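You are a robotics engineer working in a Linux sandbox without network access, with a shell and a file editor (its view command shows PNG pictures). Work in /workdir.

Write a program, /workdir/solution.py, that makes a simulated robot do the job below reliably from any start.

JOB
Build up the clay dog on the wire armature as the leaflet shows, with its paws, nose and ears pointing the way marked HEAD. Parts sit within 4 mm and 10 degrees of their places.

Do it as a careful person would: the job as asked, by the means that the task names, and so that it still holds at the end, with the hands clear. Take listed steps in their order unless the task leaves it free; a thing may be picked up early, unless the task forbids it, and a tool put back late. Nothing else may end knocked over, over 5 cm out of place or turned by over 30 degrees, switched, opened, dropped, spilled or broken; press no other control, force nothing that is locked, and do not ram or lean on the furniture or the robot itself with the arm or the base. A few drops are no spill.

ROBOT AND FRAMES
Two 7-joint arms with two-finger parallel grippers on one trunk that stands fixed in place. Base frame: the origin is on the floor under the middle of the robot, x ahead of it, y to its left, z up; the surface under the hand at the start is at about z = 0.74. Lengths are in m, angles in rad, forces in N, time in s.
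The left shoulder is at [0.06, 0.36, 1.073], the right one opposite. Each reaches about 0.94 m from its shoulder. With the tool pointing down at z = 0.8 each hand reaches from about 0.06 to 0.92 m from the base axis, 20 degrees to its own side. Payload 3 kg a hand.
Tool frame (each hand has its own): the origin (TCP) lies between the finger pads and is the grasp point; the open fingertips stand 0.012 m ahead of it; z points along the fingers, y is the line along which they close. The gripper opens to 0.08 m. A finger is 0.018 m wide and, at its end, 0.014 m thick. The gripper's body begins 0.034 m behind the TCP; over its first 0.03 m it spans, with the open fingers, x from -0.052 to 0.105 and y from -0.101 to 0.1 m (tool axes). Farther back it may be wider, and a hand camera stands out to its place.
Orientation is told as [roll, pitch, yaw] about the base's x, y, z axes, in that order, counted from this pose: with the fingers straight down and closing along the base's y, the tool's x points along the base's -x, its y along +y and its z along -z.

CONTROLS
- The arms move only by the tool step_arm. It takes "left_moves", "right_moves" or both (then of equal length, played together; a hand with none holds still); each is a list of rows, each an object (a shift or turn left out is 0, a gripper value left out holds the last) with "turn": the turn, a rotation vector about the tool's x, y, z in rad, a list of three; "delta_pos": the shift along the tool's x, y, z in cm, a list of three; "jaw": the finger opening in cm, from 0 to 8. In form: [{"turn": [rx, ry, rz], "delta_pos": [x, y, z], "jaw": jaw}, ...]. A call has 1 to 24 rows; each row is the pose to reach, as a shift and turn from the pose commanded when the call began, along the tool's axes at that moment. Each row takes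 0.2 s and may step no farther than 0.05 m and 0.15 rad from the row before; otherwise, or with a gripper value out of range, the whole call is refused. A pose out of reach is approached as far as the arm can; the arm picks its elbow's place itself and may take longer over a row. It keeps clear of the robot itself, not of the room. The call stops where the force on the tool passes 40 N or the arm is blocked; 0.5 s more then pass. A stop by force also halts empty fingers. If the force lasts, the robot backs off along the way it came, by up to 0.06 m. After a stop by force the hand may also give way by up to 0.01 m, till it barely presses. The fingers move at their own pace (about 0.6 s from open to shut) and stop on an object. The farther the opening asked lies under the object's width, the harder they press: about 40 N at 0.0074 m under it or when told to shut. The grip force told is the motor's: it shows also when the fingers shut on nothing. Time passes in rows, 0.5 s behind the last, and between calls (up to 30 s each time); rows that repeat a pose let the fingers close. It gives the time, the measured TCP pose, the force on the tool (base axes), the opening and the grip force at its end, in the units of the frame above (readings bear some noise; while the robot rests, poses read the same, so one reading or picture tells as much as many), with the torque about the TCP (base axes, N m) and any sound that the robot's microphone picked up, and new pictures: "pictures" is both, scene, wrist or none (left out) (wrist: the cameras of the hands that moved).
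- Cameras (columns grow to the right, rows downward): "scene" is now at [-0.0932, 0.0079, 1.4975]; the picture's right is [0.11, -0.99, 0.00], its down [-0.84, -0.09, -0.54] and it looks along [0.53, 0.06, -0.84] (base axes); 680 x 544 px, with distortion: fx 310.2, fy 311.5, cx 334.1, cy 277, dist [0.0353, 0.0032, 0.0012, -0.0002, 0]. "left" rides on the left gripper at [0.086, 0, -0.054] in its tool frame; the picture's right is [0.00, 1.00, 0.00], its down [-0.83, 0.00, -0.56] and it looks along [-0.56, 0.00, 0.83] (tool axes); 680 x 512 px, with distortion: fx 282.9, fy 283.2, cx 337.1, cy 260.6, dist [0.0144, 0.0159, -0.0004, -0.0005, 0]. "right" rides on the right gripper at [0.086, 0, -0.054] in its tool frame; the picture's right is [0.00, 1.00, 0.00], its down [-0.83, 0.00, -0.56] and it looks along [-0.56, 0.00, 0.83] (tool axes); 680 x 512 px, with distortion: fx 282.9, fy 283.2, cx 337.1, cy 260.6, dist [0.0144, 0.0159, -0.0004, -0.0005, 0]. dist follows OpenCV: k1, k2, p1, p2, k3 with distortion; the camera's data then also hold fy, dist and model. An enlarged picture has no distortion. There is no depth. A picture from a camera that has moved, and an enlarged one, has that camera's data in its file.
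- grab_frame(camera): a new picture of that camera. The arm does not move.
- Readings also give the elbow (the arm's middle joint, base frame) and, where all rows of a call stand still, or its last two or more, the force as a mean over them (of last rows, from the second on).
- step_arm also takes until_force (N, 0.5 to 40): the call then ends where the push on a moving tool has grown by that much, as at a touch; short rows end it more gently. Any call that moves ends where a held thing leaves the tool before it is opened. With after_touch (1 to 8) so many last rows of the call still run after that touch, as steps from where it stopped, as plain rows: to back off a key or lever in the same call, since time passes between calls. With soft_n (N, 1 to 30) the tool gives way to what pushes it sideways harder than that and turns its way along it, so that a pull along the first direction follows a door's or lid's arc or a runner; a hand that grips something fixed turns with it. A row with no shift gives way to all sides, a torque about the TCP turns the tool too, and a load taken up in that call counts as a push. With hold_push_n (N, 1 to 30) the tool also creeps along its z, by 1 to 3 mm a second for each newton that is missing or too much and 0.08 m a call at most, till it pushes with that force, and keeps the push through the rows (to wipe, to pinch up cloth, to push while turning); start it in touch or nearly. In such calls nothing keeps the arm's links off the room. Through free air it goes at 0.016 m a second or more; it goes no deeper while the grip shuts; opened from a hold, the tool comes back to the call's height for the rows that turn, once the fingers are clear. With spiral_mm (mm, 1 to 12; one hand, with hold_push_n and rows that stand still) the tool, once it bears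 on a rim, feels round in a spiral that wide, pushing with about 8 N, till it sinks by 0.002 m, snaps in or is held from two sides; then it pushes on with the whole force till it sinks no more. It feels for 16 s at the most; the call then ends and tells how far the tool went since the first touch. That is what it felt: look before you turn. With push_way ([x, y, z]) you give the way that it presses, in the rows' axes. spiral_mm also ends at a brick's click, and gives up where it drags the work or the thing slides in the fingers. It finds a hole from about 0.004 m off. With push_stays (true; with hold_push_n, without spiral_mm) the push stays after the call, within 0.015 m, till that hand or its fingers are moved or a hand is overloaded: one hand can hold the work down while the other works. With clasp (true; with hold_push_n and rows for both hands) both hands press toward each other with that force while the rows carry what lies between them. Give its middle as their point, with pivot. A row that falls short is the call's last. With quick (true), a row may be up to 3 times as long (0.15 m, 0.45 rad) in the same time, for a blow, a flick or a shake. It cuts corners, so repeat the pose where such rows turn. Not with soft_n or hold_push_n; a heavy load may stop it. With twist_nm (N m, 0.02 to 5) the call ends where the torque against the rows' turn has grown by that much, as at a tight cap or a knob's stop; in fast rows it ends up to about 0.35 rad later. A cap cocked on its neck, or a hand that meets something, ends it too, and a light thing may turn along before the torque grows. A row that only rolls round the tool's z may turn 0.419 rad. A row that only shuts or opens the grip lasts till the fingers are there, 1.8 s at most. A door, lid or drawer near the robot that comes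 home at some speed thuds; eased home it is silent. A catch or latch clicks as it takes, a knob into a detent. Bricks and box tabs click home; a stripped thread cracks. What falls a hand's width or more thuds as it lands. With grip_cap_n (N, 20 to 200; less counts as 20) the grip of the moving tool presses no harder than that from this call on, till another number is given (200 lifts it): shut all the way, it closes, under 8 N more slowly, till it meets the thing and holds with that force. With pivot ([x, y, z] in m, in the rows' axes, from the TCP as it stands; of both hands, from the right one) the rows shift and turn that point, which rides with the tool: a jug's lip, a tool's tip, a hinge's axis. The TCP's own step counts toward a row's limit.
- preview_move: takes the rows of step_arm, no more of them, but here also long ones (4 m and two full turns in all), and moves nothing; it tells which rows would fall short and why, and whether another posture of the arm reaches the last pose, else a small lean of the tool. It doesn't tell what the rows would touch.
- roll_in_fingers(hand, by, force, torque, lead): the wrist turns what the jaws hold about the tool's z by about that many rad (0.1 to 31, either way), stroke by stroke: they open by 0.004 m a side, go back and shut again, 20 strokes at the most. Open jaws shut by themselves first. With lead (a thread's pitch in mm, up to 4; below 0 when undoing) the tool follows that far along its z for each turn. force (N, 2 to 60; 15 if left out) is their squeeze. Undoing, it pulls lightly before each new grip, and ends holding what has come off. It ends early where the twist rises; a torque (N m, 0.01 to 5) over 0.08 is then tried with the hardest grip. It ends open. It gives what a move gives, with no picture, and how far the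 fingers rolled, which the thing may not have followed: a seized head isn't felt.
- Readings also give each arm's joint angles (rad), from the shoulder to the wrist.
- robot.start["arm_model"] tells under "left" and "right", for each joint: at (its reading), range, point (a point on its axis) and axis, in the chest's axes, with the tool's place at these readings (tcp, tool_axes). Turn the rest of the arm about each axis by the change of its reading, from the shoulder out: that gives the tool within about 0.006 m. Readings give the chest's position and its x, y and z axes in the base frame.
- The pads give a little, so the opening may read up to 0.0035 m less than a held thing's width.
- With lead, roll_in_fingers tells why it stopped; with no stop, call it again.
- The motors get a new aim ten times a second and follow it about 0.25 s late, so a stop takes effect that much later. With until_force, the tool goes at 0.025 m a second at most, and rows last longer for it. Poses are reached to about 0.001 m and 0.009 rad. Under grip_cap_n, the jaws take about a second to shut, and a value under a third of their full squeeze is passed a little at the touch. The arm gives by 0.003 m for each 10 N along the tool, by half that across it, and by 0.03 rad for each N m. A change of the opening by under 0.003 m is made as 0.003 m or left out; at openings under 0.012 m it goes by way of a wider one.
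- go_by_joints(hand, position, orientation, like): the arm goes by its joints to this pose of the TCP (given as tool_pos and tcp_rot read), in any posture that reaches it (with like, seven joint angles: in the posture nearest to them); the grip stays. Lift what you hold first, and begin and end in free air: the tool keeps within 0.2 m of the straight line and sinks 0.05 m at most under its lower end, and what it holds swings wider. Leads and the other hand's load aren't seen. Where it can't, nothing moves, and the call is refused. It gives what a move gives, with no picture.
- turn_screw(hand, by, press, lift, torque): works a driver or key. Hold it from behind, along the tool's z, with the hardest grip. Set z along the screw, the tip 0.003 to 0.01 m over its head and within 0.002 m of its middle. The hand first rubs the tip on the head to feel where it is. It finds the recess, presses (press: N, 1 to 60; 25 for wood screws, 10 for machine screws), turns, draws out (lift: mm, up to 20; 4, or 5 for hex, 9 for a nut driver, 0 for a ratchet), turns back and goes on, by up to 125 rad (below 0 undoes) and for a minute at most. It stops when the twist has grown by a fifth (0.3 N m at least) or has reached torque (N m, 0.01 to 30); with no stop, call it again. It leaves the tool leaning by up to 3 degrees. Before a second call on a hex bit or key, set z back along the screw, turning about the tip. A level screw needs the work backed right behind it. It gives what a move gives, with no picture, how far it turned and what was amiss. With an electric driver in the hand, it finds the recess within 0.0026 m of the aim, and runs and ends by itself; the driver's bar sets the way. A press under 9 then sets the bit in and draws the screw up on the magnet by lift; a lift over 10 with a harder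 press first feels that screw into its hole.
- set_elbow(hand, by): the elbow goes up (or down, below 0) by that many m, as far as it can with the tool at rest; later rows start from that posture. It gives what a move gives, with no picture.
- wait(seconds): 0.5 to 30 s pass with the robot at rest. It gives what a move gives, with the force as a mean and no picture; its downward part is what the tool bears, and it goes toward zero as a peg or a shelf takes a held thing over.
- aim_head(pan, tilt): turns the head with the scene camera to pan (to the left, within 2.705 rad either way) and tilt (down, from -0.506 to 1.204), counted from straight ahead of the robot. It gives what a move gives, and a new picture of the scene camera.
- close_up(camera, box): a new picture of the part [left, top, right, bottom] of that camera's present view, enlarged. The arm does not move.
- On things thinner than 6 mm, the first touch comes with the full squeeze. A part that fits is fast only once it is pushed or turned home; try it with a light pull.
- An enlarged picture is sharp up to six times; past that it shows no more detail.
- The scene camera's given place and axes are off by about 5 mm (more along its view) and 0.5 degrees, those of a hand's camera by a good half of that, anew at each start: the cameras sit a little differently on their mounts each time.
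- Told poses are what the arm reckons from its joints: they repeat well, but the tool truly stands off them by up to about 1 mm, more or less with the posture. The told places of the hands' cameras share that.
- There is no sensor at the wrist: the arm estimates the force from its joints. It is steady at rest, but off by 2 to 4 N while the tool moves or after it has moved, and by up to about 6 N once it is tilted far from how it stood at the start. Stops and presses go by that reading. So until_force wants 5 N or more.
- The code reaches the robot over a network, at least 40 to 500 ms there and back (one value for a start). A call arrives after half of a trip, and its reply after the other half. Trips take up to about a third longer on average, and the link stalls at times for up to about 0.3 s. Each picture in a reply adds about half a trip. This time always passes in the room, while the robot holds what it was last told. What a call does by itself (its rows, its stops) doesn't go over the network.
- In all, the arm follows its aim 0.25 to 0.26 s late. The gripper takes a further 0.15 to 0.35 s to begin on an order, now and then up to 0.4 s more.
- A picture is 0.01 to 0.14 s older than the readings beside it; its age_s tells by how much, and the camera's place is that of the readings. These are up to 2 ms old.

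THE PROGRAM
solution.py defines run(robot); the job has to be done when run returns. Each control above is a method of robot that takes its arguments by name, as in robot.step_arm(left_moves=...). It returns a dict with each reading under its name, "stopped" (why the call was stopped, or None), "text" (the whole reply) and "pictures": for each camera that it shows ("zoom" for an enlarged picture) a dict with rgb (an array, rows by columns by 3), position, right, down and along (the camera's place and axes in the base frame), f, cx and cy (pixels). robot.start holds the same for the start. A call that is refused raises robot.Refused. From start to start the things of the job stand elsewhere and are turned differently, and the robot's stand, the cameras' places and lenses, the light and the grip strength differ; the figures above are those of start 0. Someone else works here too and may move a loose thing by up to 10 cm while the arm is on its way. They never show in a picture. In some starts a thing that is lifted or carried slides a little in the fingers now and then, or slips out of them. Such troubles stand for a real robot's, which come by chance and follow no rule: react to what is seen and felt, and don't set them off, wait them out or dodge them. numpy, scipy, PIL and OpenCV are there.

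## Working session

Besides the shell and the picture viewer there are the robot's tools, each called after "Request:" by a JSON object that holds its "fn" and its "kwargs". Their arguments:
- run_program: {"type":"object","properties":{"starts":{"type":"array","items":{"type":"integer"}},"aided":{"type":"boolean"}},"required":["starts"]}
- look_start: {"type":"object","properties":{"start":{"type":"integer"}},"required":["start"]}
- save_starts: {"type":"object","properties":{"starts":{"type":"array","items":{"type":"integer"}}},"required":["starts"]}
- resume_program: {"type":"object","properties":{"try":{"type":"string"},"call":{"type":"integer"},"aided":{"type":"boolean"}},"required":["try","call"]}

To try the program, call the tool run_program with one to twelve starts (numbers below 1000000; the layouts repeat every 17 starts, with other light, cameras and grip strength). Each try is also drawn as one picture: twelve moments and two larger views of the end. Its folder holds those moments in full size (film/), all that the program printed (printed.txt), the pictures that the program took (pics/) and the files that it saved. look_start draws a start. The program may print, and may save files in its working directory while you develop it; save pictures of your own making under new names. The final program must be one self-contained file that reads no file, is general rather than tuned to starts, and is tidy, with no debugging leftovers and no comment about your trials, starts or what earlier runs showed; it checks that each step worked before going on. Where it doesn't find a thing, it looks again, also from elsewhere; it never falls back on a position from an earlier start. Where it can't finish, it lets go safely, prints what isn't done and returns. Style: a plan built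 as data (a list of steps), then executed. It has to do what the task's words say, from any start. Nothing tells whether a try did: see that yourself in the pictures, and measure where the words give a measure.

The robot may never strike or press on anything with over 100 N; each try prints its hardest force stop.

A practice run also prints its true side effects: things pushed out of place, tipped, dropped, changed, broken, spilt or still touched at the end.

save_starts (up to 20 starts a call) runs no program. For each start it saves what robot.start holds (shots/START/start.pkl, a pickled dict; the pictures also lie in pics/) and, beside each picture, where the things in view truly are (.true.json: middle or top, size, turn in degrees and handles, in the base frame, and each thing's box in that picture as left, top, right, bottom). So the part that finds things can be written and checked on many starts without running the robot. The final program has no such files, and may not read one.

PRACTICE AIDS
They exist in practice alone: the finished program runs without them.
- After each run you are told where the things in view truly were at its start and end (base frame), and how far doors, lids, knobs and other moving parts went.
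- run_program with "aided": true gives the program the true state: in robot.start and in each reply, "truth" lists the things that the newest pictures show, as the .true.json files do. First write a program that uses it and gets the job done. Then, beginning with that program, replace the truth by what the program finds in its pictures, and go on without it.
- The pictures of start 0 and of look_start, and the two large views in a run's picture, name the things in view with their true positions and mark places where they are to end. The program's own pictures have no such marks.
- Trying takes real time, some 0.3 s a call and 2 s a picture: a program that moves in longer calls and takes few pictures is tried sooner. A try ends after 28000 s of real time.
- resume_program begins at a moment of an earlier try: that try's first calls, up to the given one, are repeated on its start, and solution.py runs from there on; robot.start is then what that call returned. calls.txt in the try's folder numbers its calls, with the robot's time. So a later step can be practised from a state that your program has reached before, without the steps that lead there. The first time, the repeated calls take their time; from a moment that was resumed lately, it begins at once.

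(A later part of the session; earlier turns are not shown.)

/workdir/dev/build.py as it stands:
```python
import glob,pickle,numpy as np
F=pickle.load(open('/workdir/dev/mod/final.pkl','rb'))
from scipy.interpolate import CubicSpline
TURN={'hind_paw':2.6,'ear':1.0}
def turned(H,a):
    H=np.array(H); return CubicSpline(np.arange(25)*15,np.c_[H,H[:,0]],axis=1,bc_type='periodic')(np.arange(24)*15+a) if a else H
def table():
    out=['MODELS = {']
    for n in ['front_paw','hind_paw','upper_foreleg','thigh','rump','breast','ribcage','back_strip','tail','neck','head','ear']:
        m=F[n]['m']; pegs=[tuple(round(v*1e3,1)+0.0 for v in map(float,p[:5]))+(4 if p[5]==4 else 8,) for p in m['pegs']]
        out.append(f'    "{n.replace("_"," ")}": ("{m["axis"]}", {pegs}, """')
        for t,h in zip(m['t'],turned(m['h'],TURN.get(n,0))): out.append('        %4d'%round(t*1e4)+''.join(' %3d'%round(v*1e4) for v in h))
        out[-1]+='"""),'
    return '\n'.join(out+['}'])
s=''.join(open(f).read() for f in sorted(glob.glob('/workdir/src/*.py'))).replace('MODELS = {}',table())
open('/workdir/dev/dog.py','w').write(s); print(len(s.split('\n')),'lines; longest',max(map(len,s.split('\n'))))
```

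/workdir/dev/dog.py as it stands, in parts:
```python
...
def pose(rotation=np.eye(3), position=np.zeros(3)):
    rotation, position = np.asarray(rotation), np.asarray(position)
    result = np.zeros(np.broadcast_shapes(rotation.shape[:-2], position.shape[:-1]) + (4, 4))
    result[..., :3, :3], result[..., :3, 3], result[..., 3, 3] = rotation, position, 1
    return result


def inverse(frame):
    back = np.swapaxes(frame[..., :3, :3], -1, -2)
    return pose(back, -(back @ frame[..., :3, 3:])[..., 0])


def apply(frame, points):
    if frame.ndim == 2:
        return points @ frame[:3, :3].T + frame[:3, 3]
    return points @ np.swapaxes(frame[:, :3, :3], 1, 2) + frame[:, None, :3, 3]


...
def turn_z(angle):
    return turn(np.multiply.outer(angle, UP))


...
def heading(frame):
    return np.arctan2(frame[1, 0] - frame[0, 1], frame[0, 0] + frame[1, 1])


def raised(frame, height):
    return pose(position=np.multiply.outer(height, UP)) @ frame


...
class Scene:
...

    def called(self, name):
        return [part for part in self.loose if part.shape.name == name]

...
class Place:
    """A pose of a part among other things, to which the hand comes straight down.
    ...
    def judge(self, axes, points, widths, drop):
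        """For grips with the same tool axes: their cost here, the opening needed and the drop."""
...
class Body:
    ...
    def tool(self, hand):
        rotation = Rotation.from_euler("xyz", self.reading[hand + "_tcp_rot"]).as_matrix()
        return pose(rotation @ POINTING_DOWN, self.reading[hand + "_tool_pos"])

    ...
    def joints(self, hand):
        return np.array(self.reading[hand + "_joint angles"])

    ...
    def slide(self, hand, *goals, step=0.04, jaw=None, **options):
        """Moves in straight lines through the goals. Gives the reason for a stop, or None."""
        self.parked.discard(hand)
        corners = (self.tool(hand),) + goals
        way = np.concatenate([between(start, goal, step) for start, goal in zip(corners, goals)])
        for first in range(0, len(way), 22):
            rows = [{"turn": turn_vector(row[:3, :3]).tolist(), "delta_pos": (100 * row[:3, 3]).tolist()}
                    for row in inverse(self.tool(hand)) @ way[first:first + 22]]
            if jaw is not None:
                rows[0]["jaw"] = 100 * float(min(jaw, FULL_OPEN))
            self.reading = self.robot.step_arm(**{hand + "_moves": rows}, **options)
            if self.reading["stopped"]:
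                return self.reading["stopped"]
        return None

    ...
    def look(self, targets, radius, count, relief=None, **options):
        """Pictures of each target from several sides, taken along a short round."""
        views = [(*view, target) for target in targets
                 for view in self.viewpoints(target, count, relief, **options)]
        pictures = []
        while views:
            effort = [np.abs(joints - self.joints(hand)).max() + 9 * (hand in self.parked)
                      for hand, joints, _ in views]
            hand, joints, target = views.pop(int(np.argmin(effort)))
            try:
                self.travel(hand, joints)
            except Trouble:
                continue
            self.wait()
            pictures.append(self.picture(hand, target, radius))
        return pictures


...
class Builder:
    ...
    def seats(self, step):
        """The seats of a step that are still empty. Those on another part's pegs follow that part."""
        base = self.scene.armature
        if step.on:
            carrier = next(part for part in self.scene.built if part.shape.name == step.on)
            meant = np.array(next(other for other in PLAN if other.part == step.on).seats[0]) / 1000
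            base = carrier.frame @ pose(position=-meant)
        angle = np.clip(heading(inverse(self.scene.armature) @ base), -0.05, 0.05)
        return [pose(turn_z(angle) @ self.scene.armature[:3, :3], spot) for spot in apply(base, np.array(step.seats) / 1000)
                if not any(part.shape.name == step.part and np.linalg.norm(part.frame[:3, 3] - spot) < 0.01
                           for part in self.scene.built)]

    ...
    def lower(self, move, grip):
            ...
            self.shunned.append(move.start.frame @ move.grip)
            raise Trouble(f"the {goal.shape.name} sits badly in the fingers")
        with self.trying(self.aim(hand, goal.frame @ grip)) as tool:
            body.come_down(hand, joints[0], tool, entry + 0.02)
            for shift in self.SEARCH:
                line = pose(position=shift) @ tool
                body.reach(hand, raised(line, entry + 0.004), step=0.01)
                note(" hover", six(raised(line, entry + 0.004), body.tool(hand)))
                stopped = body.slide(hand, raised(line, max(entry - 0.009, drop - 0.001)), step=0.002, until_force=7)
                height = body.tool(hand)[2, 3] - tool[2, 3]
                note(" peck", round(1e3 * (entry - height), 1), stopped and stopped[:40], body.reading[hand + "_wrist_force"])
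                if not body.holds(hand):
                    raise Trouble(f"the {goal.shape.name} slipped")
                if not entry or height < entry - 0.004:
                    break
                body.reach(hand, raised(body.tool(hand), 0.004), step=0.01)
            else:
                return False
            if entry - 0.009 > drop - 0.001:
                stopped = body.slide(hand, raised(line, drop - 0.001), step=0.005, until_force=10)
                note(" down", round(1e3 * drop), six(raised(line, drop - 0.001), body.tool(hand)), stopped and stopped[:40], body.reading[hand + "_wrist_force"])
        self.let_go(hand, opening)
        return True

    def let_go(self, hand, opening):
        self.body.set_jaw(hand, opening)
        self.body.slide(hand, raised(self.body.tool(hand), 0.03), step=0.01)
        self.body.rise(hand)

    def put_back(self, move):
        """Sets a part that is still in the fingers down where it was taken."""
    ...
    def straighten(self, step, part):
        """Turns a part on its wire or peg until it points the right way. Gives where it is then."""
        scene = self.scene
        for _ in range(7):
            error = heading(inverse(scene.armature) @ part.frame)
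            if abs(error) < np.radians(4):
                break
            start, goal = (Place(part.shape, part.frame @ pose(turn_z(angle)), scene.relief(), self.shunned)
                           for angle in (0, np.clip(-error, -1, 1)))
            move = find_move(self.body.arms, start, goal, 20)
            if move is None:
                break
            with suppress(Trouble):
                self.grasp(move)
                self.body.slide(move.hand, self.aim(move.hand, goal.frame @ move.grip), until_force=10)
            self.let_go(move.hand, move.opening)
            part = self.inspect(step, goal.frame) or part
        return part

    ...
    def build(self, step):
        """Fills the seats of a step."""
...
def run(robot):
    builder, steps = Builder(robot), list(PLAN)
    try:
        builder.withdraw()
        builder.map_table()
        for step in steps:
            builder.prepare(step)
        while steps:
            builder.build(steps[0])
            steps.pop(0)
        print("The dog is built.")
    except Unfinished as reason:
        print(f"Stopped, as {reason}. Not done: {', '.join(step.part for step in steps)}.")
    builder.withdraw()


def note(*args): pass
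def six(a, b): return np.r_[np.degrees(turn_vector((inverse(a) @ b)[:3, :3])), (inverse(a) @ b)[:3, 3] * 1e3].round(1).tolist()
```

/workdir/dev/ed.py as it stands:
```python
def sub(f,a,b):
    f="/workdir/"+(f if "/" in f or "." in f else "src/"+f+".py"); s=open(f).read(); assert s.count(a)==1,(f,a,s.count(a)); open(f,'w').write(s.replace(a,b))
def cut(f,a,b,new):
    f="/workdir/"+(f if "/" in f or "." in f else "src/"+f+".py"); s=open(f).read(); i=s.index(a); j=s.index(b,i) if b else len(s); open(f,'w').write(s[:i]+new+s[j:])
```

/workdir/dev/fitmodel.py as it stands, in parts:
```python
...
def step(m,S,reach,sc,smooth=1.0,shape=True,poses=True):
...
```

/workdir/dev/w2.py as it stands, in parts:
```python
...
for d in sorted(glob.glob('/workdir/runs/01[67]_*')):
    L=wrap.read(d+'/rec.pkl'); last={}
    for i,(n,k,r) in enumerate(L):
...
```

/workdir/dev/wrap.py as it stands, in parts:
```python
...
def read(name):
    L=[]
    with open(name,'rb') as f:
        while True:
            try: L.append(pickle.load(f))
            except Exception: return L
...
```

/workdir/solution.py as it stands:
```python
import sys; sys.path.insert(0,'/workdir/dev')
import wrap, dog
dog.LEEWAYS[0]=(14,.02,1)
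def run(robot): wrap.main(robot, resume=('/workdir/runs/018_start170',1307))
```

```bash
cd /workdir; for r in 171 172 173 185; do echo == $r; grep -B6 -A3 "out of reach\|slipped" runs/018_start$r/log.txt | cut -c1-215; done; grep -h "THUD\|refused" runs/018*/log.txt | cut -c1-150 | sort | uniq -c | sort -rn | head
```

```text
== 171
1042 1818s c160 ATTEMPT ribcage
1058 1843s c163 move ribcage seat 1.3 l w48 | (0.361 -0.058) up  1 tilt +1 roll +1 az-116 c0.0 drop0 | (0.500 0.002) up  0 tilt +0 roll +0 az -90 c0.0 drop0
1065 1860s c163 grasp 47.9 0.0 [-0.3, 0.2, -0.1, -0.1, -0.2, -0.4]
1067 1863s c163 PRINT Trying again, as the fingers missed the ribcage.
1067 1863s c163 ATTEMPT ribcage
1084 1888s c180 move ribcage stage 13.0 l w60 | (0.324 -0.093) up113 tilt+49 roll +7 az-142 c0.0 drop0 | (0.547 -0.328) up 86 tilt-47 roll +4 az   5 c2.7 drop11
1088 1913s c180 PRINT Trying again, as the left hand did not get there: out of reach.
1088 1913s c180 ATTEMPT ribcage
1105 1937s c193 move ribcage stage 6.6 r w68 | (0.324 -0.093) up113 tilt+23 roll -3 az -48 c0.0 drop0 | (0.427 -0.453) up 66 tilt-24 roll +7 az  88 c0.0 drop0
1112 1967s c193 grasp 67.9 67.5 [-0.1, 0.2, -0.0, -0.4, 0.0, -0.3]
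== 172
1222 2177s c176  hover [-0.0, 0.1, 0.0, -0.1, 0.7, 0.0]
1223 2179s c176  peck 9.1 None [0.1, -1.3, -1.0]
1224 2183s c176  down 0 [-0.0, 0.1, 0.0, 0.6, 0.5, -2.5] None [-0.3, -1.9, 5.1]
1247 2218s c176 inspect thigh [0.1, -0.2, 0.8, 0.1, 0.0, 0.4] 0.76
1247 2218s c176 ATTEMPT rump
1263 2241s c178 move rump seat 2.1 r w58 | (0.602 0.035) up  1 tilt -0 roll +1 az-156 c0.0 drop0 | (0.500 -0.018) up  0 tilt +0 roll +0 az  30 c0.0 drop0
1269 2256s c178 PRINT Trying again, as the right hand did not get there: out of reach.
1269 2256s c178 ATTEMPT rump
1321 2324s c181 move rump seat 1.6 r w48 | (0.620 -0.041) up  0 tilt+15 roll +0 az -76 c0.0 drop0 | (0.500 -0.018) up  0 tilt+15 roll +0 az 105 c0.0 drop0
1329 2343s c181 grasp 48.4 48.3 [0.3, 0.4, 0.1, 0.2, -0.2, -0.3]
== 173
298 543s c67  hover [0.2, 0.1, -0.2, 0.4, 0.0, 0.9]
299 545s c67  peck 8.8 None [0.1, 0.9, -0.1]
301 552s c67  down 1 [0.2, 0.2, -0.2, 0.5, -0.2, -0.2] None [-0.1, 0.8, 3.5]
324 590s c67 inspect front paw [-0.2, -0.1, 2.1, 0.3, -0.4, 0.0] 0.63
324 590s c67 ATTEMPT hind paw
356 643s c75 move hind paw seat 6.1 l w25 | (0.364 -0.313) up  0 tilt+45 roll +0 az 158 c0.0 drop0 | (0.536 -0.118) up  0 tilt+45 roll +0 az 180 c0.0 drop0
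359 656s c75 PRINT Trying again, as the left hand did not get there: out of reach.
359 656s c75 ATTEMPT hind paw
392 711s c82 move hind paw seat 7.1 l w16 | (0.438 -0.175) up  0 tilt+30 roll -0 az 158 c0.0 drop0 | (0.536 -0.118) up  0 tilt+30 roll +0 az -90 c3.3 drop4
399 731s c82 grasp 15.8 15.4 [-0.4, 0.0, -0.2, 0.3, 0.0, 0.0]
== 185
234 377s c66  down 0 [-0.1, -0.1, 0.4, 1.0, 0.1, -1.1] None [0.6, -1.7, 3.7]
257 412s c66 inspect front paw [-0.0, -0.2, 1.2, 0.9, 0.3, 0.5] 0.68
257 412s c66 ATTEMPT front paw
273 433s c75 move front paw stage 1.0 l w16 | (0.719 0.223) up  0 tilt -0 roll +0 az  19 c0.0 drop0 | (0.606 0.244) up  0 tilt +0 roll +0 az-161 c0.0 drop0
280 459s c75 grasp 16.3 16.6 [0.2, 0.1, -0.2, 0.0, 0.4, -0.7]
282 461s c75   STOP step_arm stopped in row 4 (left hand): the held thing left the tool; the commanded pose is now the measured one 
286 467s c75 PRINT Trying again, as the front paw slipped.
286 467s c75 ATTEMPT front paw
337 536s c94 move front paw stage 11.4 l w53 | (0.715 0.278) up 90 tilt -3 roll -3 az  -5 c0.0 drop0 | (0.401 0.482) up 90 tilt -1 roll -4 az -49 c0.0 drop0
346 571s c94 grasp 53.4 52.7 [-0.1, -0.0, -0.1, -0.3, -0.2, -0.2]
--
1343 2268s c177 ATTEMPT neck
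1359 2293s c179 move neck seat 1.2 l w33 | (0.392 0.047) up  0 tilt+15 roll -0 az -14 c0.0 drop0 | (0.550 0.063) up  0 tilt+15 roll +0 az -90 c0.0 drop0
1366 2306s c179 grasp 33.1 32.3 [0.3, 0.0, -0.3, -0.3, -0.5, -0.6]
1378 2326s c180 measure neck left [-1.0, -3.5, -3.8, 2.2, 0.7, -4.0] 0.88
1387 2347s c180   STOP step_arm stopped in row 15 (left hand): the force on the tool changed by as much as was asked; the commanded pose now l 
1410 2378s c180 inspect neck [-0.2, 0.2, 35.8, -0.1, -0.4, -0.5] -0.26
1410 2378s c180 PRINT Trying again, as the left hand did not get there: out of reach.
1410 2378s c180 ATTEMPT neck
1426 2400s c182 move neck seat 1.2 r w33 | (0.388 0.048) up  0 tilt-15 roll +0 az 158 c0.0 drop0 | (0.550 0.063) up  0 tilt-15 roll +0 az  90 c0.0 drop0
1434 2417s c182 grasp 33.1 32.5 [0.1, 0.0, -0.0, -0.3, -0.2, 0.0]
      1 477 869s c83   STOP step_arm None THUD
      1 1247 2256s c132   refused go_by_joints it found no way there; nothing moved
```

```bash
cd /workdir/dev; grep -l THUD ../runs/018*/log.txt; grep -h -B8 -A4 THUD ../runs/018*/log.txt | cut -c1-200; cat > h5.py <<'E'
from rp import *
np.set_printoptions(precision=2)
import sys
for run,a,b,h in (('171',1085,1088,'left'),('172',1265,1269,'right'),('173',357,359,'left'),('185',1379,1392,'left')):
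    L=wrap.read(glob.glob('/workdir/runs/018_start'+run)[0]+'/rec.pkl'); print('==',run)
    for i in range(a,b+1):
        n,kw,r=L[i]
        if isinstance(r,str): print(i,n,r[:80]); continue
        rows=kw.get(h+'_moves') or []
        print(i,n,len(rows),np.array(rows[-1].get('delta_pos',[0])) if rows else '',np.array(r[h+'_tool_pos']).round(3).tolist(),np.array(r[h+'_joint angles']),r['text'][:170].replace('\n',' ') if 'short' in r['text'] or r.get('stopped') or 'reach' in r['text'] else '')
E
python3 h5.py
```

```text
../runs/018_start178/log.txt
435 786s c81 ATTEMPT hind paw
451 813s c83 move hind paw seat 6.0 r w25 | (0.483 -0.386) up  0 tilt+45 roll -0 az  78 c0.0 drop0 | (0.486 -0.018) up  0 tilt+45 roll +0 az 180 c0.0 drop0
458 830s c83 grasp 25.0 24.1 [-0.1, 0.1, -0.0, 0.7, -0.4, -0.6]
470 852s c83 measure hind paw right [0.3, 0.2, 0.4, -0.1, -0.2, -1.2] 0.87
474 864s c83  hover [-0.2, 0.5, -0.1, -0.0, -0.2, -0.2]
475 866s c83  peck 9.3 None [-1.4, -1.6, -2.4]
476 868s c83   STOP step_arm stopped in row 4 (right hand): the force on the tool changed by as much as was asked; the commanded pose now l 
476 868s c83  down 3 [-0.2, -0.1, 0.0, 83.9, -0.2, -83.0] stopped in row 4 (right hand): the force [-0.8, 0.1, -2.3]
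477 869s c83   STOP step_arm None THUD
499 904s c84 inspect hind paw [-0.1, -0.2, -11.9, 0.2, 0.4, 0.5] 0.71
506 921s c86 grasp 17.4 16.8 [0.2, 0.1, -0.0, -0.3, -0.4, -1.1]
530 958s c86 inspect hind paw [0.0, -0.0, -6.3, 0.1, -1.1, 0.2] 0.68
538 979s c88 grasp 17.4 16.8 [0.6, 0.0, 0.1, -0.2, 0.2, -0.5]
== 171
1085 go_by_joints 0  [0.36, 0.62, 1.19] [-0.52 -0.52 -0.15  2.28 -0.08  1.38 -0.64] 
1086 go_by_joints 0  [0.331, -0.121, 1.19] [ 1.14  0.08  0.21  1.77 -0.81  1.64 -0.97] 
1087 step_arm 9 [-24.17  -3.86  21.08] [0.331, -0.122, 0.983] [ 1.1   0.28  0.21  2.01 -0.9   1.34 -0.65] time_s: 1912.4 left_tool_pos: [0.3314, -0.1224, 0.9834] left_tcp_rot: [0.187, 0.847, -2.335] left_wrist_force: [0.3, -0.6, 1.7] left_wrist_torque: [-0.15, -0.03, 0.17] le
1088 step_arm 3 [-8.7  -1.49  7.58] [0.331, -0.122, 0.984] [ 1.1   0.28  0.21  2.01 -0.9   1.33 -0.65] time_s: 1913.2 left_tool_pos: [0.3312, -0.1224, 0.9838] left_tcp_rot: [0.187, 0.845, -2.337] left_wrist_force: [0.3, -0.6, 1.7] left_wrist_torque: [-0.15, -0.03, 0.17] le
== 172
1265 go_by_joints 0  [0.578, 0.014, 1.19] [ 0.5   0.26  0.15  1.42 -0.06  1.47 -2.91] 
1266 step_arm 9 [ 3.69 -1.26 31.74] [0.608, 0.034, 0.873] [ 0.52  0.63  0.13  1.69 -0.12  0.84 -2.86] Traceback (most recent call last):
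  File "/workdir/dev/h5.py", line 10, in <module>
    print(i,n,len(rows),np.array(rows[-1].get('delta_pos',[0])) if rows else '',np.array(r[h+'_tool_pos']).round(3).tolist(),np.array(r[h+'_joint angles']),r['text'][:170].replace('\n',' ') if 'short' in r['text'] or r.get('stopped') or 'reach' in r['text'] else '')
                                                                                         ~^^^^^^^^^^^^^^^
KeyError: 'right_tool_pos'
```

```bash
cd /workdir/dev; cat > h5.py <<'E'
from rp import *
np.set_printoptions(precision=2)
import sys
for run,a,b,h in (('171',1087,1088,'left'),('172',1266,1269,'right'),('173',357,359,'left'),('185',1379,1383,'left'),('178',475,476,'right')):
    L=wrap.read(glob.glob('/workdir/runs/018_start'+run)[0]+'/rec.pkl'); print('==',run)
    for i in range(a,b+1):
        n,kw,r=L[i]
        if isinstance(r,str): print(i,n,r[:80]); continue
        if h+'_tool_pos' not in r: continue
        rows=kw.get(h+'_moves') or []
        rest=[l for l in r['text'].split('\n') if not re.match(r'(time_s|left_|right_|chest|head pan)',l)]
        print(i,n,len(rows),np.array(rows[-1].get('delta_pos',[0])) if rows else '',np.array(r[h+'_tool_pos']).round(4).tolist(),np.array(r[h+'_joint angles']),r[h+'_wrist_force'],' '.join(rest)[:400])
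print(L[0][2]['arm_model']['left']['range'],L[0][2]['arm_model']['right']['range'])
E
python3 h5.py; grep -h " down " ../runs/01[5678]*/log.txt | grep stopped | cut -c1-90 | awk '{print}' | head -30
```

```text
== 171
1087 step_arm 9 [-24.17  -3.86  21.08] [0.3314, -0.1224, 0.9834] [ 1.1   0.28  0.21  2.01 -0.9   1.34 -0.65] [0.3, -0.6, 1.7] left hand out of reach, approached as far as the arm can: row 7 (row 7: the arm would meet the other arm; short by 0.039 m and 0.0 rad) left joints allow a turn about the tool's z of: [2.967, -2.793]
1088 step_arm 3 [-8.7  -1.49  7.58] [0.3312, -0.1224, 0.9838] [ 1.1   0.28  0.21  2.01 -0.9   1.33 -0.65] [0.3, -0.6, 1.7] left hand out of reach, approached as far as the arm can: row 1 (row 1: the arm would meet the other arm; short by 0.039 m and 0.0 rad) left joints allow a turn about the tool's z of: [2.967, -2.793]
== 172
1266 step_arm 9 [ 3.69 -1.26 31.74] [0.6085, 0.0339, 0.8727] [ 0.52  0.63  0.13  1.69 -0.12  0.84 -2.86] [-0.3, 1.1, 1.0] right joints allow a turn about the tool's z of: [5.411, -1.222]
1268 step_arm 3 [ 0.02 -0.31  8.54] [0.6076, 0.0364, 0.7898] [ 0.53  0.78  0.12  1.67 -0.17  0.71 -2.83] [-0.7, 3.9, 4.8] right joints allow a turn about the tool's z of: [5.585, -1.222]
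1269 step_arm 1 [-0.04  0.11  0.26] [0.6076, 0.0364, 0.7895] [ 0.53  0.79  0.11  1.67 -0.17  0.71 -2.82] [-2.1, 3.8, 8.8] right joints allow a turn about the tool's z of: [5.585, -1.222]
== 173
357 go_by_joints 0  [0.3582, -0.3103, 1.1899] [ 1.15  0.29  0.12  1.58 -0.82  0.89 -1.86] [0.0, -0.5, -2.0] 
358 step_arm 9 [-20.75   0.55  21.58] [0.3604, -0.3173, 0.9391] [ 1.22  0.58 -0.02  1.71 -1.17  0.58 -1.37] [-1.3, -1.2, -0.3] left hand out of reach, approached as far as the arm can: row 8 (row 8: the arm would meet the other arm; short by 0.013 m and 0.0 rad) left joints allow a turn about the tool's z of: [2.269, -0.873]
359 step_arm 2 [-3.46 -0.14  3.41] [0.3607, -0.317, 0.9389] [ 1.22  0.58 -0.02  1.71 -1.17  0.58 -1.37] [-1.3, -1.4, 0.0] left hand out of reach, approached as far as the arm can: row 1 (row 1: the arm would meet the other arm; short by 0.024 m and 0.0 rad) left joints allow a turn about the tool's z of: [2.269, -0.873]
== 185
1379 go_by_joints 0  [0.5002, 0.27, 1.1699] [ 0.18 -0.35  0.02  2.19  0.01  1.3  -2.89] [0.9, 1.2, -0.7] 
1380 go_by_joints 0  [0.5506, 0.0688, 1.1895] [ 0.44  0.12  0.16  1.59 -0.17  1.57 -0.9 ] [-0.2, 1.2, -0.6] 
1381 step_arm 6 [-3.95  0.36 19.36] [0.5497, 0.0689, 0.9922] [ 0.43  0.22  0.16  1.97 -0.2   1.1  -0.82] [-0.6, 0.7, -1.0] left joints allow a turn about the tool's z of: [2.793, -2.967]
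1382 step_arm 2 [-0.3   0.12  1.6 ] [0.5516, 0.0691, 0.9787] [ 0.43  0.24  0.15  1.97 -0.22  1.07 -0.82] [-3.0, 2.7, 7.2] left joints allow a turn about the tool's z of: [2.793, -2.967]
1383 step_arm 1 [-0.05 -0.1   0.28] [0.5515, 0.0694, 0.9784] [ 0.43  0.24  0.15  1.98 -0.22  1.07 -0.82] [-3.2, 4.2, 10.7] left joints allow a turn about the tool's z of: [2.967, -2.967]
== 178
475 step_arm 7 [-0.93  0.02  0.93] [0.4828, -0.0229, 0.9486] [ 0.26  0.09  0.46  2.41 -1.58  0.52 -1.02] [-1.4, -1.6, -2.4] right joints allow a turn about the tool's z of: [2.967, -2.618]
476 step_arm 22 [-7.63 -0.01  7.63] [0.4832, -0.0229, 0.9392] [ 0.26  0.11  0.46  2.41 -1.62  0.53 -0.99] [-0.8, 0.1, -2.3] right joints allow a turn about the tool's z of: [2.967, -2.618] stopped in row 4 (right hand): the force on the tool changed by as much as was asked; the commanded pose now lies on the row's line, as far along as the tool got
[[-2.86234, 2.86234], [-1.72788, 1.72788], [-2.86234, 2.86234], [0.10472, 3.03687], [-2.86234, 2.86234], [-0.57596, 3.12414], [-3.64774, 2.07694]] [[-2.86234, 2.86234], [-1.72788, 1.72788], [-2.86234, 2.86234], [0.10472, 3.03687], [-2.86234, 2.86234], [-0.57596, 3.12414], [-3.64774, 2.07694]]
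1005 1671s c93  down 0 [-0.1, -0.0, 0.4, 0.2, -0.3, -2.3] stopped in row 16 (right hand): 
1069 1788s c97  down 0 [-0.3, -0.3, -0.3, -0.2, 0.1, -4.4] stopped in row 6 (right hand): 
1134 1899s c101  down 0 [-0.4, 0.1, -0.3, 1.0, -0.8, -4.0] stopped in row 7 (left hand): t
971 1659s c127  down 0 [-0.1, 0.1, -0.0, 1.7, -0.7, -13.0] stopped in row 6 (left hand): t
555 949s c88  down 0 [-0.1, 0.0, -0.2, 0.6, -0.2, -1.0] stopped in row 5 (left hand): the 
1145 1971s c151  down 0 [-0.0, -0.3, 0.3, 0.4, -0.0, -1.8] stopped in row 5 (left hand): t
799 1374s c77  down 0 [0.0, 0.1, -0.2, -1.3, -0.5, -1.6] stopped in row 6 (left hand): the
1013 1894s c224  down 0 [0.3, -0.5, -0.2, -0.0, 0.4, -1.7] stopped in row 16 (left hand): 
356 604s c88  down 8 [0.2, 0.1, -0.2, 56.2, -3.1, -56.3] stopped in row 11 (right hand): t
869 1519s c142  down 0 [0.3, 0.2, -0.2, 0.5, -0.6, -4.6] stopped in row 16 (left hand): th
1096 1900s c154  down 0 [0.1, -0.0, -0.2, -0.3, -0.6, -1.3] stopped in row 6 (right hand):
1353 2343s c177  down 0 [0.2, -0.2, -0.3, 0.4, -0.7, -5.3] stopped in row 2 (right hand): 
1019 1783s c160  down 0 [-0.3, -0.2, 0.2, 0.6, -0.3, -8.6] stopped in row 7 (left hand): t
1347 2379s c181  down 0 [0.0, 0.0, -0.3, 0.5, -0.4, -1.1] stopped in row 6 (right hand): t
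476 868s c83  down 3 [-0.2, -0.1, 0.0, 83.9, -0.2, -83.0] stopped in row 4 (right hand): t
989 1798s c114  down 0 [0.0, 0.2, -0.2, 1.0, 0.3, -5.5] stopped in row 7 (left hand): the 
332 557s c65  down 10 [-0.1, -0.2, 0.1, 14.7, 0.1, -14.4] stopped in row 22 (left hand): t
560 948s c83  down 4 [-0.1, 0.1, 0.4, 0.3, 0.3, -8.4] stopped in row 15 (left hand): the f
994 1689s c102  down 0 [-0.1, -0.5, 0.2, -0.0, 0.1, -0.7] stopped in row 5 (right hand): t
```

```bash
cd /workdir/dev; cat > /tmp/e.py <<'E'
from ed import *
cut('p_build','''            if entry - 0.009 > drop - 0.001:''','''        self.let_go(hand, opening)
        return True''','''            for slack in (0.001, 0.01, 0.01, 0.01):
                if entry and body.tool(hand)[2, 3] > tool[2, 3] + drop + slack:
                    body.slide(hand, raised(line, drop - 0.001), step=0.005, until_force=10)
                    note(" down", round(1e3 * drop), six(raised(line, drop - 0.001), body.tool(hand)))
''')
sub('p_build','stopped = body.slide(hand, raised(line, max(entry','body.slide(hand, raised(line, max(entry')
sub('p_build','round(1e3 * (entry - height), 1), stopped and stopped[:40], ','round(1e3 * (entry - height), 1), ')
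sub('p_build','''            error = heading(inverse(scene.armature) @ part.frame)
''','''            error = scene.askew(part.frame)
''')
sub('p_build','np.clip(heading(inverse(self.scene.armature) @ base), -0.05, 0.05)','np.clip(self.scene.askew(base), -0.05, 0.05)')
sub('f_scene','''    def called(self, name):''','''    def askew(self, frame):
        """By how much a pose is turned away from HEAD."""
        return heading(inverse(self.armature) @ frame)

    def called(self, name):''')
sub('p_build','''        print("The dog is built.")
    except Unfinished as reason:''','''        crooked = [part.shape.name for part in builder.scene.built
                   if abs(builder.scene.askew(part.frame)) > np.radians(10)]
        print(f"All parts are on, but not turned straight: {', '.join(crooked)}." if crooked else "The dog is built.")
    except (Unfinished, robot.Refused) as reason:''')
sub('p_build','''        except Trouble:
            self.put_back(move)''','''        except (Trouble, body.robot.Refused):
            self.put_back(move)''')
E
PYTHONPATH=. python3 /tmp/e.py; cat > final.py <<'E'
import re,subprocess
subprocess.run(['python3','/workdir/dev/build.py'])
s=open('/workdir/dev/dog.py').read()
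s=s[:s.index('\n\ndef note(')].rstrip('\n')+'\n'
s=''.join(l for l in s.splitlines(True) if not re.match(r'\s*note\(',l))
open('/workdir/dev/clean.py','w').write(s)
for i,l in enumerate(s.split('\n'),1):
    if len(l)>120: print(i,len(l),l)
print(len(s.split('\n')),'lines')
E
python3 final.py; python3 -m pyflakes clean.py; python3 -m pycodestyle --max-line-length=120 clean.py | head; sed -n '/^MODELS/,+8p' clean.py
```

```text
1904 lines; longest 127
1654 124         return [pose(turn_z(angle) @ self.scene.armature[:3, :3], spot) for spot in apply(base, np.array(step.seats) / 1000)
1674 121             goals, turned = ([Place(shape, seat @ pose(turn_z(angle)), relief, self.shunned, min(drop, entry / 3), entry)
1747 125             cost, opening, drop = goal.judge(judged[:3, :3], judged[None, :3, 3], np.array([width]), goal.drop + 0.003)[:, 0]
1892 lines
MODELS = {
    "front paw": ("z", [], """
           0 167 173 167 156 134 104  67  74  76  78  78  76  73  73  68  64  62  67  70 106 135 154 164 162
          20 181 183 180 170 149 118  79  84  88  90  90  91  92  88  79  74  76  76  83 118 146 164 170 182
          41 178 180 175 169 150 122  85  90  93  95  95  98  99  93  84  82  84  83  87 121 146 161 167 179
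          82 153 149 139 126 110  86  74  82  85  85  85  86  86  82  78  80  83  81  74  89 113 129 139 151
         102 129 127 117  99  77  66  69  75  76  75  73  73  74  72  70  73  76  79  77  70  71  96 115 126
         123  66  70  69  65  66  69  68  71  70  69  66  66  65  66  63  68  72  73  69  69  65  62  68  69
         143  67  72  73  68  68  72  71  69  67  67  65  68  65  67  65  67  66  66  67  69  71  67  72  72
python3.13: No module named pyflakes
python3.13: No module named pycodestyle
```

```bash
cd /workdir/dev; export OMP_NUM_THREADS=1 OPENBLAS_NUM_THREADS=1; cat > /tmp/e.py <<'E'
from ed import *
sub('p_build','''        return [pose(turn_z(angle) @ self.scene.armature[:3, :3], spot) for spot in apply(base, np.array(step.seats) / 1000)
''','''        axes = turn_z(angle) @ self.scene.armature[:3, :3]
        return [pose(axes, spot) for spot in apply(base, np.array(step.seats) / 1000)
''')
sub('p_build','''            goals, turned = ([Place(shape, seat @ pose(turn_z(angle)), relief, self.shunned, min(drop, entry / 3), entry)
''','''            drop = min(drop, entry / 3)
            goals, turned = ([Place(shape, seat @ pose(turn_z(angle)), relief, self.shunned, drop, entry)
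''')
sub('p_build','''            cost, opening, drop = goal.judge(judged[:3, :3], judged[None, :3, 3], np.array([width]), goal.drop + 0.003)[:, 0]
''','''            cost, opening, drop = goal.judge(judged[:3, :3], judged[None, :3, 3], np.array([width]),
                                             goal.drop + 0.003)[:, 0]
''')
E
PYTHONPATH=. python3 /tmp/e.py; python3 final.py; cat > lint.py <<'E'
import ast,re,collections
s=open('clean.py').read(); t=ast.parse(s)
words=collections.Counter(n.id for n in ast.walk(t) if isinstance(n,ast.Name) and isinstance(n.ctx,ast.Load))+collections.Counter(n.attr for n in ast.walk(t) if isinstance(n,ast.Attribute) and isinstance(n.ctx,ast.Load))
for n in ast.walk(t):
    if isinstance(n,(ast.FunctionDef,ast.ClassDef)) and not words[n.name] and not n.name.startswith('__'): print('unused def',n.name)
    if isinstance(n,ast.alias) and not words[n.asname or n.name]: print('unused import',n.name)
    if isinstance(n,ast.Attribute) and isinstance(n.ctx,ast.Store) and not words[n.attr]: print('unused attr',n.attr)
    if isinstance(n,ast.FunctionDef):
        st={x.id for x in ast.walk(n) if isinstance(x,ast.Name) and isinstance(x.ctx,ast.Store)}|{a.arg for a in n.args.args}
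        ld={x.id for x in ast.walk(n) if isinstance(x,ast.Name) and isinstance(x.ctx,ast.Load)}
        if st-ld-{'_','self'}: print(n.name,st-ld-{'_','self'})
for n in t.body:
    if isinstance(n,ast.Assign):
        for x in ast.walk(n.targets[0]):
            if isinstance(x,ast.Name) and not words[x.id]: print('unused const',x.id)
print([l for l in s.split('\n') if re.search(r'open\(|pickle|truth|note\(|six\(',l)])
E
python3 lint.py; sed -n '/^class Builder/,$p' clean.py | sed -n '/def choose/,$p'
```

```text
1907 lines; longest 127
1895 lines
unused def run
postures {'arm'}
[]
    def choose(self, step, parts, detours):
        """The next move: to a seat if a good grip allows it, else to the table to make room for one.

        Of a pair, one that does not stand upright goes first, while both seats are still free. The more
        detours by way of the table have been made, the more leeway is given."""
        scene, arms, shape = self.scene, self.body.arms, self.shapes[step.part]
        starts = [Place(shape, part.frame, scene.relief(part), self.shunned) for part in parts]
        starts = [start for start in starts if not start.covered()]
        lying = [start for start in starts if start.frame[2, 2] < 0.7]
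        for start in starts:
            move = start.frame[2, 2] < -0.7 and find_tipping(arms, start, scene.free_spots(start), 9, detours)
            if move:
                return move
        relief, entry = scene.relief(), step.peg_top / 1000 - step.seats[0][2] / 1000
        leeways = LEEWAYS[min(len(detours) // 3, 2):]
        for group, (limit, drop, depth) in product(filter(None, [lying, starts]), leeways):
            drop = min(drop, entry / 3)
            goals, turned = ([Place(shape, seat @ pose(turn_z(angle)), relief, self.shunned, drop, entry)
                              for angle in np.radians(angles) for seat in self.seats(step)]
                             for angles in ([0], [40, -40, 80, -80, 120, -120, 160, -160] * step.spins))
            move = cheapest_move(arms, group, goals, limit)
            for start in group:
                move = move or find_staging(arms, start, goals, scene.free_spots(start), limit, depth, detours=detours)
            for goal in turned:
                move = move or cheapest_move(arms, group, [goal], limit)
            if move:
                return move
        for start in lying:
            move = find_tipping(arms, start, scene.free_spots(start), LEEWAYS[-1][0], detours)
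            if move:
                return move
        distances = [min(cKDTree(part.skin).query(other.skin[::10])[0].min() for part in parts)
                     for other in scene.loose]
        for distance, other in sorted(zip(distances, scene.loose), key=lambda pair: pair[0]):
            move = distance < 0.07 and other not in parts and self.aside(other)
            if move:
                return move
        raise Trouble(f"no grip was found on the {shape.name}")

    def aside(self, part):
        """A move that takes a loose part to a free spot, if there is one."""
        start = Place(part.shape, part.frame, self.scene.relief(part), self.shunned)
        return not start.covered() and find_staging(self.body.arms, start, [], self.scene.free_spots(start), 16)

    def hemmed_in(self, step):
        """The loose parts of a step that will be hard to take once the dog stands in the way."""
        scene, arms, shape = self.scene, self.body.arms, self.shapes[step.part]
        dog = scene.ground.plus(apply(scene.armature, dog_skin(self.shapes, PLAN[:PLAN.index(step) + 1])))
        parts = []
        for part in scene.called(step.part):
            away = Anywhere(shape, part.frame[:3, :3], 0.005)
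            now = find_move(arms, Place(shape, part.frame, scene.ground), away, 14)
            if now and not find_move(arms, Place(shape, part.frame, dog), away, now.cost + 5):
                parts.append(part)
        return parts

    # Handling.

    def aim(self, hand, tool):
        return pose(position=-self.offsets[hand]) @ tool

    @contextmanager
    def trying(self, tool):
        """Remembers a tool pose as one to avoid if trouble arises with it."""
        try:
            yield tool
        except Trouble:
            self.shunned.append(tool)
            raise

    def grasp(self, move):
        body, hand, shape = self.body, move.hand, move.start.shape
        part = Part(shape, move.start.frame)
        with self.trying(self.aim(hand, part.frame @ move.grip)) as tool:
            body.come_down(hand, move.joints, tool, 0.1, jaw=move.opening)
            picture = body.picture(hand, part.centre, shape.radius + 0.02, fingers=True)
            self.scene.mark_blind(picture)
            if not is_there(part, picture):
                raise Trouble(f"the {shape.name} is no longer where it was")
            body.reach(hand, raised(tool, 0.015), until_force=8)
            body.reach(hand, tool, step=0.004, until_force=8)
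            body.set_jaw(hand, 0)
            if not -0.005 < body.opening(hand) - move.width < 0.004:
                body.set_jaw(hand, move.opening)
                raise Trouble(f"the fingers missed the {shape.name}")

    def lower(self, move, grip):
        """Lowers the held part to its goal, feeling for the wire or peg if there is one."""
        body, hand, goal, entry = self.body, move.hand, move.goal, move.goal.entry
        for judged, width in ((grip, body.opening(hand) + 0.001), (move.grip, move.width)):
            cost, opening, drop = goal.judge(judged[:3, :3], judged[None, :3, 3], np.array([width]),
                                             goal.drop + 0.003)[:, 0]
            joints, strain = goal.postures(body.arms[hand], judged[None])
            if cost + strain[0] < np.inf and alike(judged, grip):
                break
        else:
            self.shunned.append(move.start.frame @ move.grip)
            raise Trouble(f"the {goal.shape.name} sits badly in the fingers")
        with self.trying(self.aim(hand, goal.frame @ grip)) as tool:
            body.come_down(hand, joints[0], tool, entry + 0.02)
            for shift in self.SEARCH:
                line = pose(position=shift) @ tool
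                body.reach(hand, raised(line, entry + 0.004), step=0.01)
                body.slide(hand, raised(line, max(entry - 0.009, drop - 0.001)), step=0.002, until_force=7)
                height = body.tool(hand)[2, 3] - tool[2, 3]
                if not body.holds(hand):
                    raise Trouble(f"the {goal.shape.name} slipped")
                if not entry or height < entry - 0.004:
                    break
                body.reach(hand, raised(body.tool(hand), 0.004), step=0.01)
            else:
                return False
            for slack in (0.001, 0.01, 0.01, 0.01):
                if entry and body.tool(hand)[2, 3] > tool[2, 3] + drop + slack:
                    body.slide(hand, raised(line, drop - 0.001), step=0.005, until_force=10)
        self.let_go(hand, opening)
        return True

    def let_go(self, hand, opening):
        self.body.set_jaw(hand, opening)
        self.body.slide(hand, raised(self.body.tool(hand), 0.03), step=0.01)
        self.body.rise(hand)

    def put_back(self, move):
        """Sets a part that is still in the fingers down where it was taken."""
        body, hand = self.body, move.hand
        if body.holds(hand):
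            tool = self.aim(hand, move.start.frame @ move.grip)
            with suppress(Trouble):
                body.come_down(hand, move.joints, tool, 0.06)
                body.slide(hand, tool, step=0.004, until_force=6)
        self.let_go(hand, move.opening + 0.004)

    def carry(self, move):
        """Takes a part that is in the fingers to its goal; if that fails, back to where it was."""
        body, hand, shape = self.body, move.hand, move.start.shape
        try:
            body.slide(hand, raised(body.tool(hand), 0.03), step=0.015) or body.rise(hand)
            grip = move.grip
            for _ in range(3):
                if not body.holds(hand):
                    raise Trouble(f"the {shape.name} slipped")
                grip = self.measure(hand, shape, grip)
                if self.lower(move, grip):
                    return
            raise Trouble(f"the {shape.name} does not go on")
        except (Trouble, body.robot.Refused):
            self.put_back(move)
            raise

    def straighten(self, step, part):
        """Turns a part on its wire or peg until it points the right way. Gives where it is then."""
        scene = self.scene
        for _ in range(7):
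            error = scene.askew(part.frame)
            if abs(error) < np.radians(4):
                break
            start, goal = (Place(part.shape, part.frame @ pose(turn_z(angle)), scene.relief(), self.shunned)
                           for angle in (0, np.clip(-error, -1, 1)))
            move = find_move(self.body.arms, start, goal, 20)
            if move is None:
                break
            with suppress(Trouble):
                self.grasp(move)
                self.body.slide(move.hand, self.aim(move.hand, goal.frame @ move.grip), until_force=10)
            self.let_go(move.hand, move.opening)
            part = self.inspect(step, goal.frame) or part
        return part

    def perform(self, step, move):
        """Makes a move, and notes where the part is afterwards."""
        scene, shape, frame = self.scene, move.goal.shape, move.goal.frame
        self.grasp(move)
        try:
            self.carry(move)
        except Trouble:
            if not (move.goal.entry and self.inspect(step, frame)):
                raise
        scene.loose = [part for part in scene.loose if part.frame is not move.start.frame]
        if not move.goal.entry:
            scene.loose.append(Part(shape, frame))
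            return
        part = self.inspect(step, frame)
        if part is None:
            raise Trouble(f"the {shape.name} is not seen on its seat")
        scene.built.append(self.straighten(step, part))

    def prepare(self, step):
        """Moves the parts of a step out of any nook that the growing dog would close."""
        for _ in range(3):
            if not self.hemmed_in(step):
                return
            self.find(step.part)
            for move in filter(None, map(self.aside, self.hemmed_in(step))):
                with suppress(Trouble):
                    self.perform(step, move)

    def build(self, step):
        """Fills the seats of a step."""
        detours = []
        for _ in range(self.ATTEMPTS * len(step.seats)):
            try:
                move = self.choose(step, self.find(step.part), detours)
                self.perform(step, move)
                detours = [] if move.goal.entry else detours + [move.goal]
            except Trouble as trouble:
                print(f"Trying again, as {trouble}.")
            if not self.seats(step):
                return
        raise Unfinished(f"the {step.part} could not be put on")

    def withdraw(self):
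        for hand in SIDE:
            with suppress(Trouble):
                self.body.rise(hand)
        for hand in SIDE:
            with suppress(Trouble):
                self.body.park(hand)


def run(robot):
    builder, steps = Builder(robot), list(PLAN)
    try:
        builder.withdraw()
        builder.map_table()
        for step in steps:
            builder.prepare(step)
        while steps:
            builder.build(steps[0])
            steps.pop(0)
        crooked = [part.shape.name for part in builder.scene.built
                   if abs(builder.scene.askew(part.frame)) > np.radians(10)]
        print(f"All parts are on, but not turned straight: {', '.join(crooked)}." if crooked else "The dog is built.")
    except (Unfinished, robot.Refused) as reason:
        print(f"Stopped, as {reason}. Not done: {', '.join(step.part for step in steps)}.")
    builder.withdraw()
```

```bash
cd /workdir; cp dev/clean.py solution.py; cp dev/clean.py dev/clean_021.py; rm -rf src_021; cp -r src src_021; python3 -c "import solution; print('ok')"; rm -rf __pycache__
```

```text
ok
```

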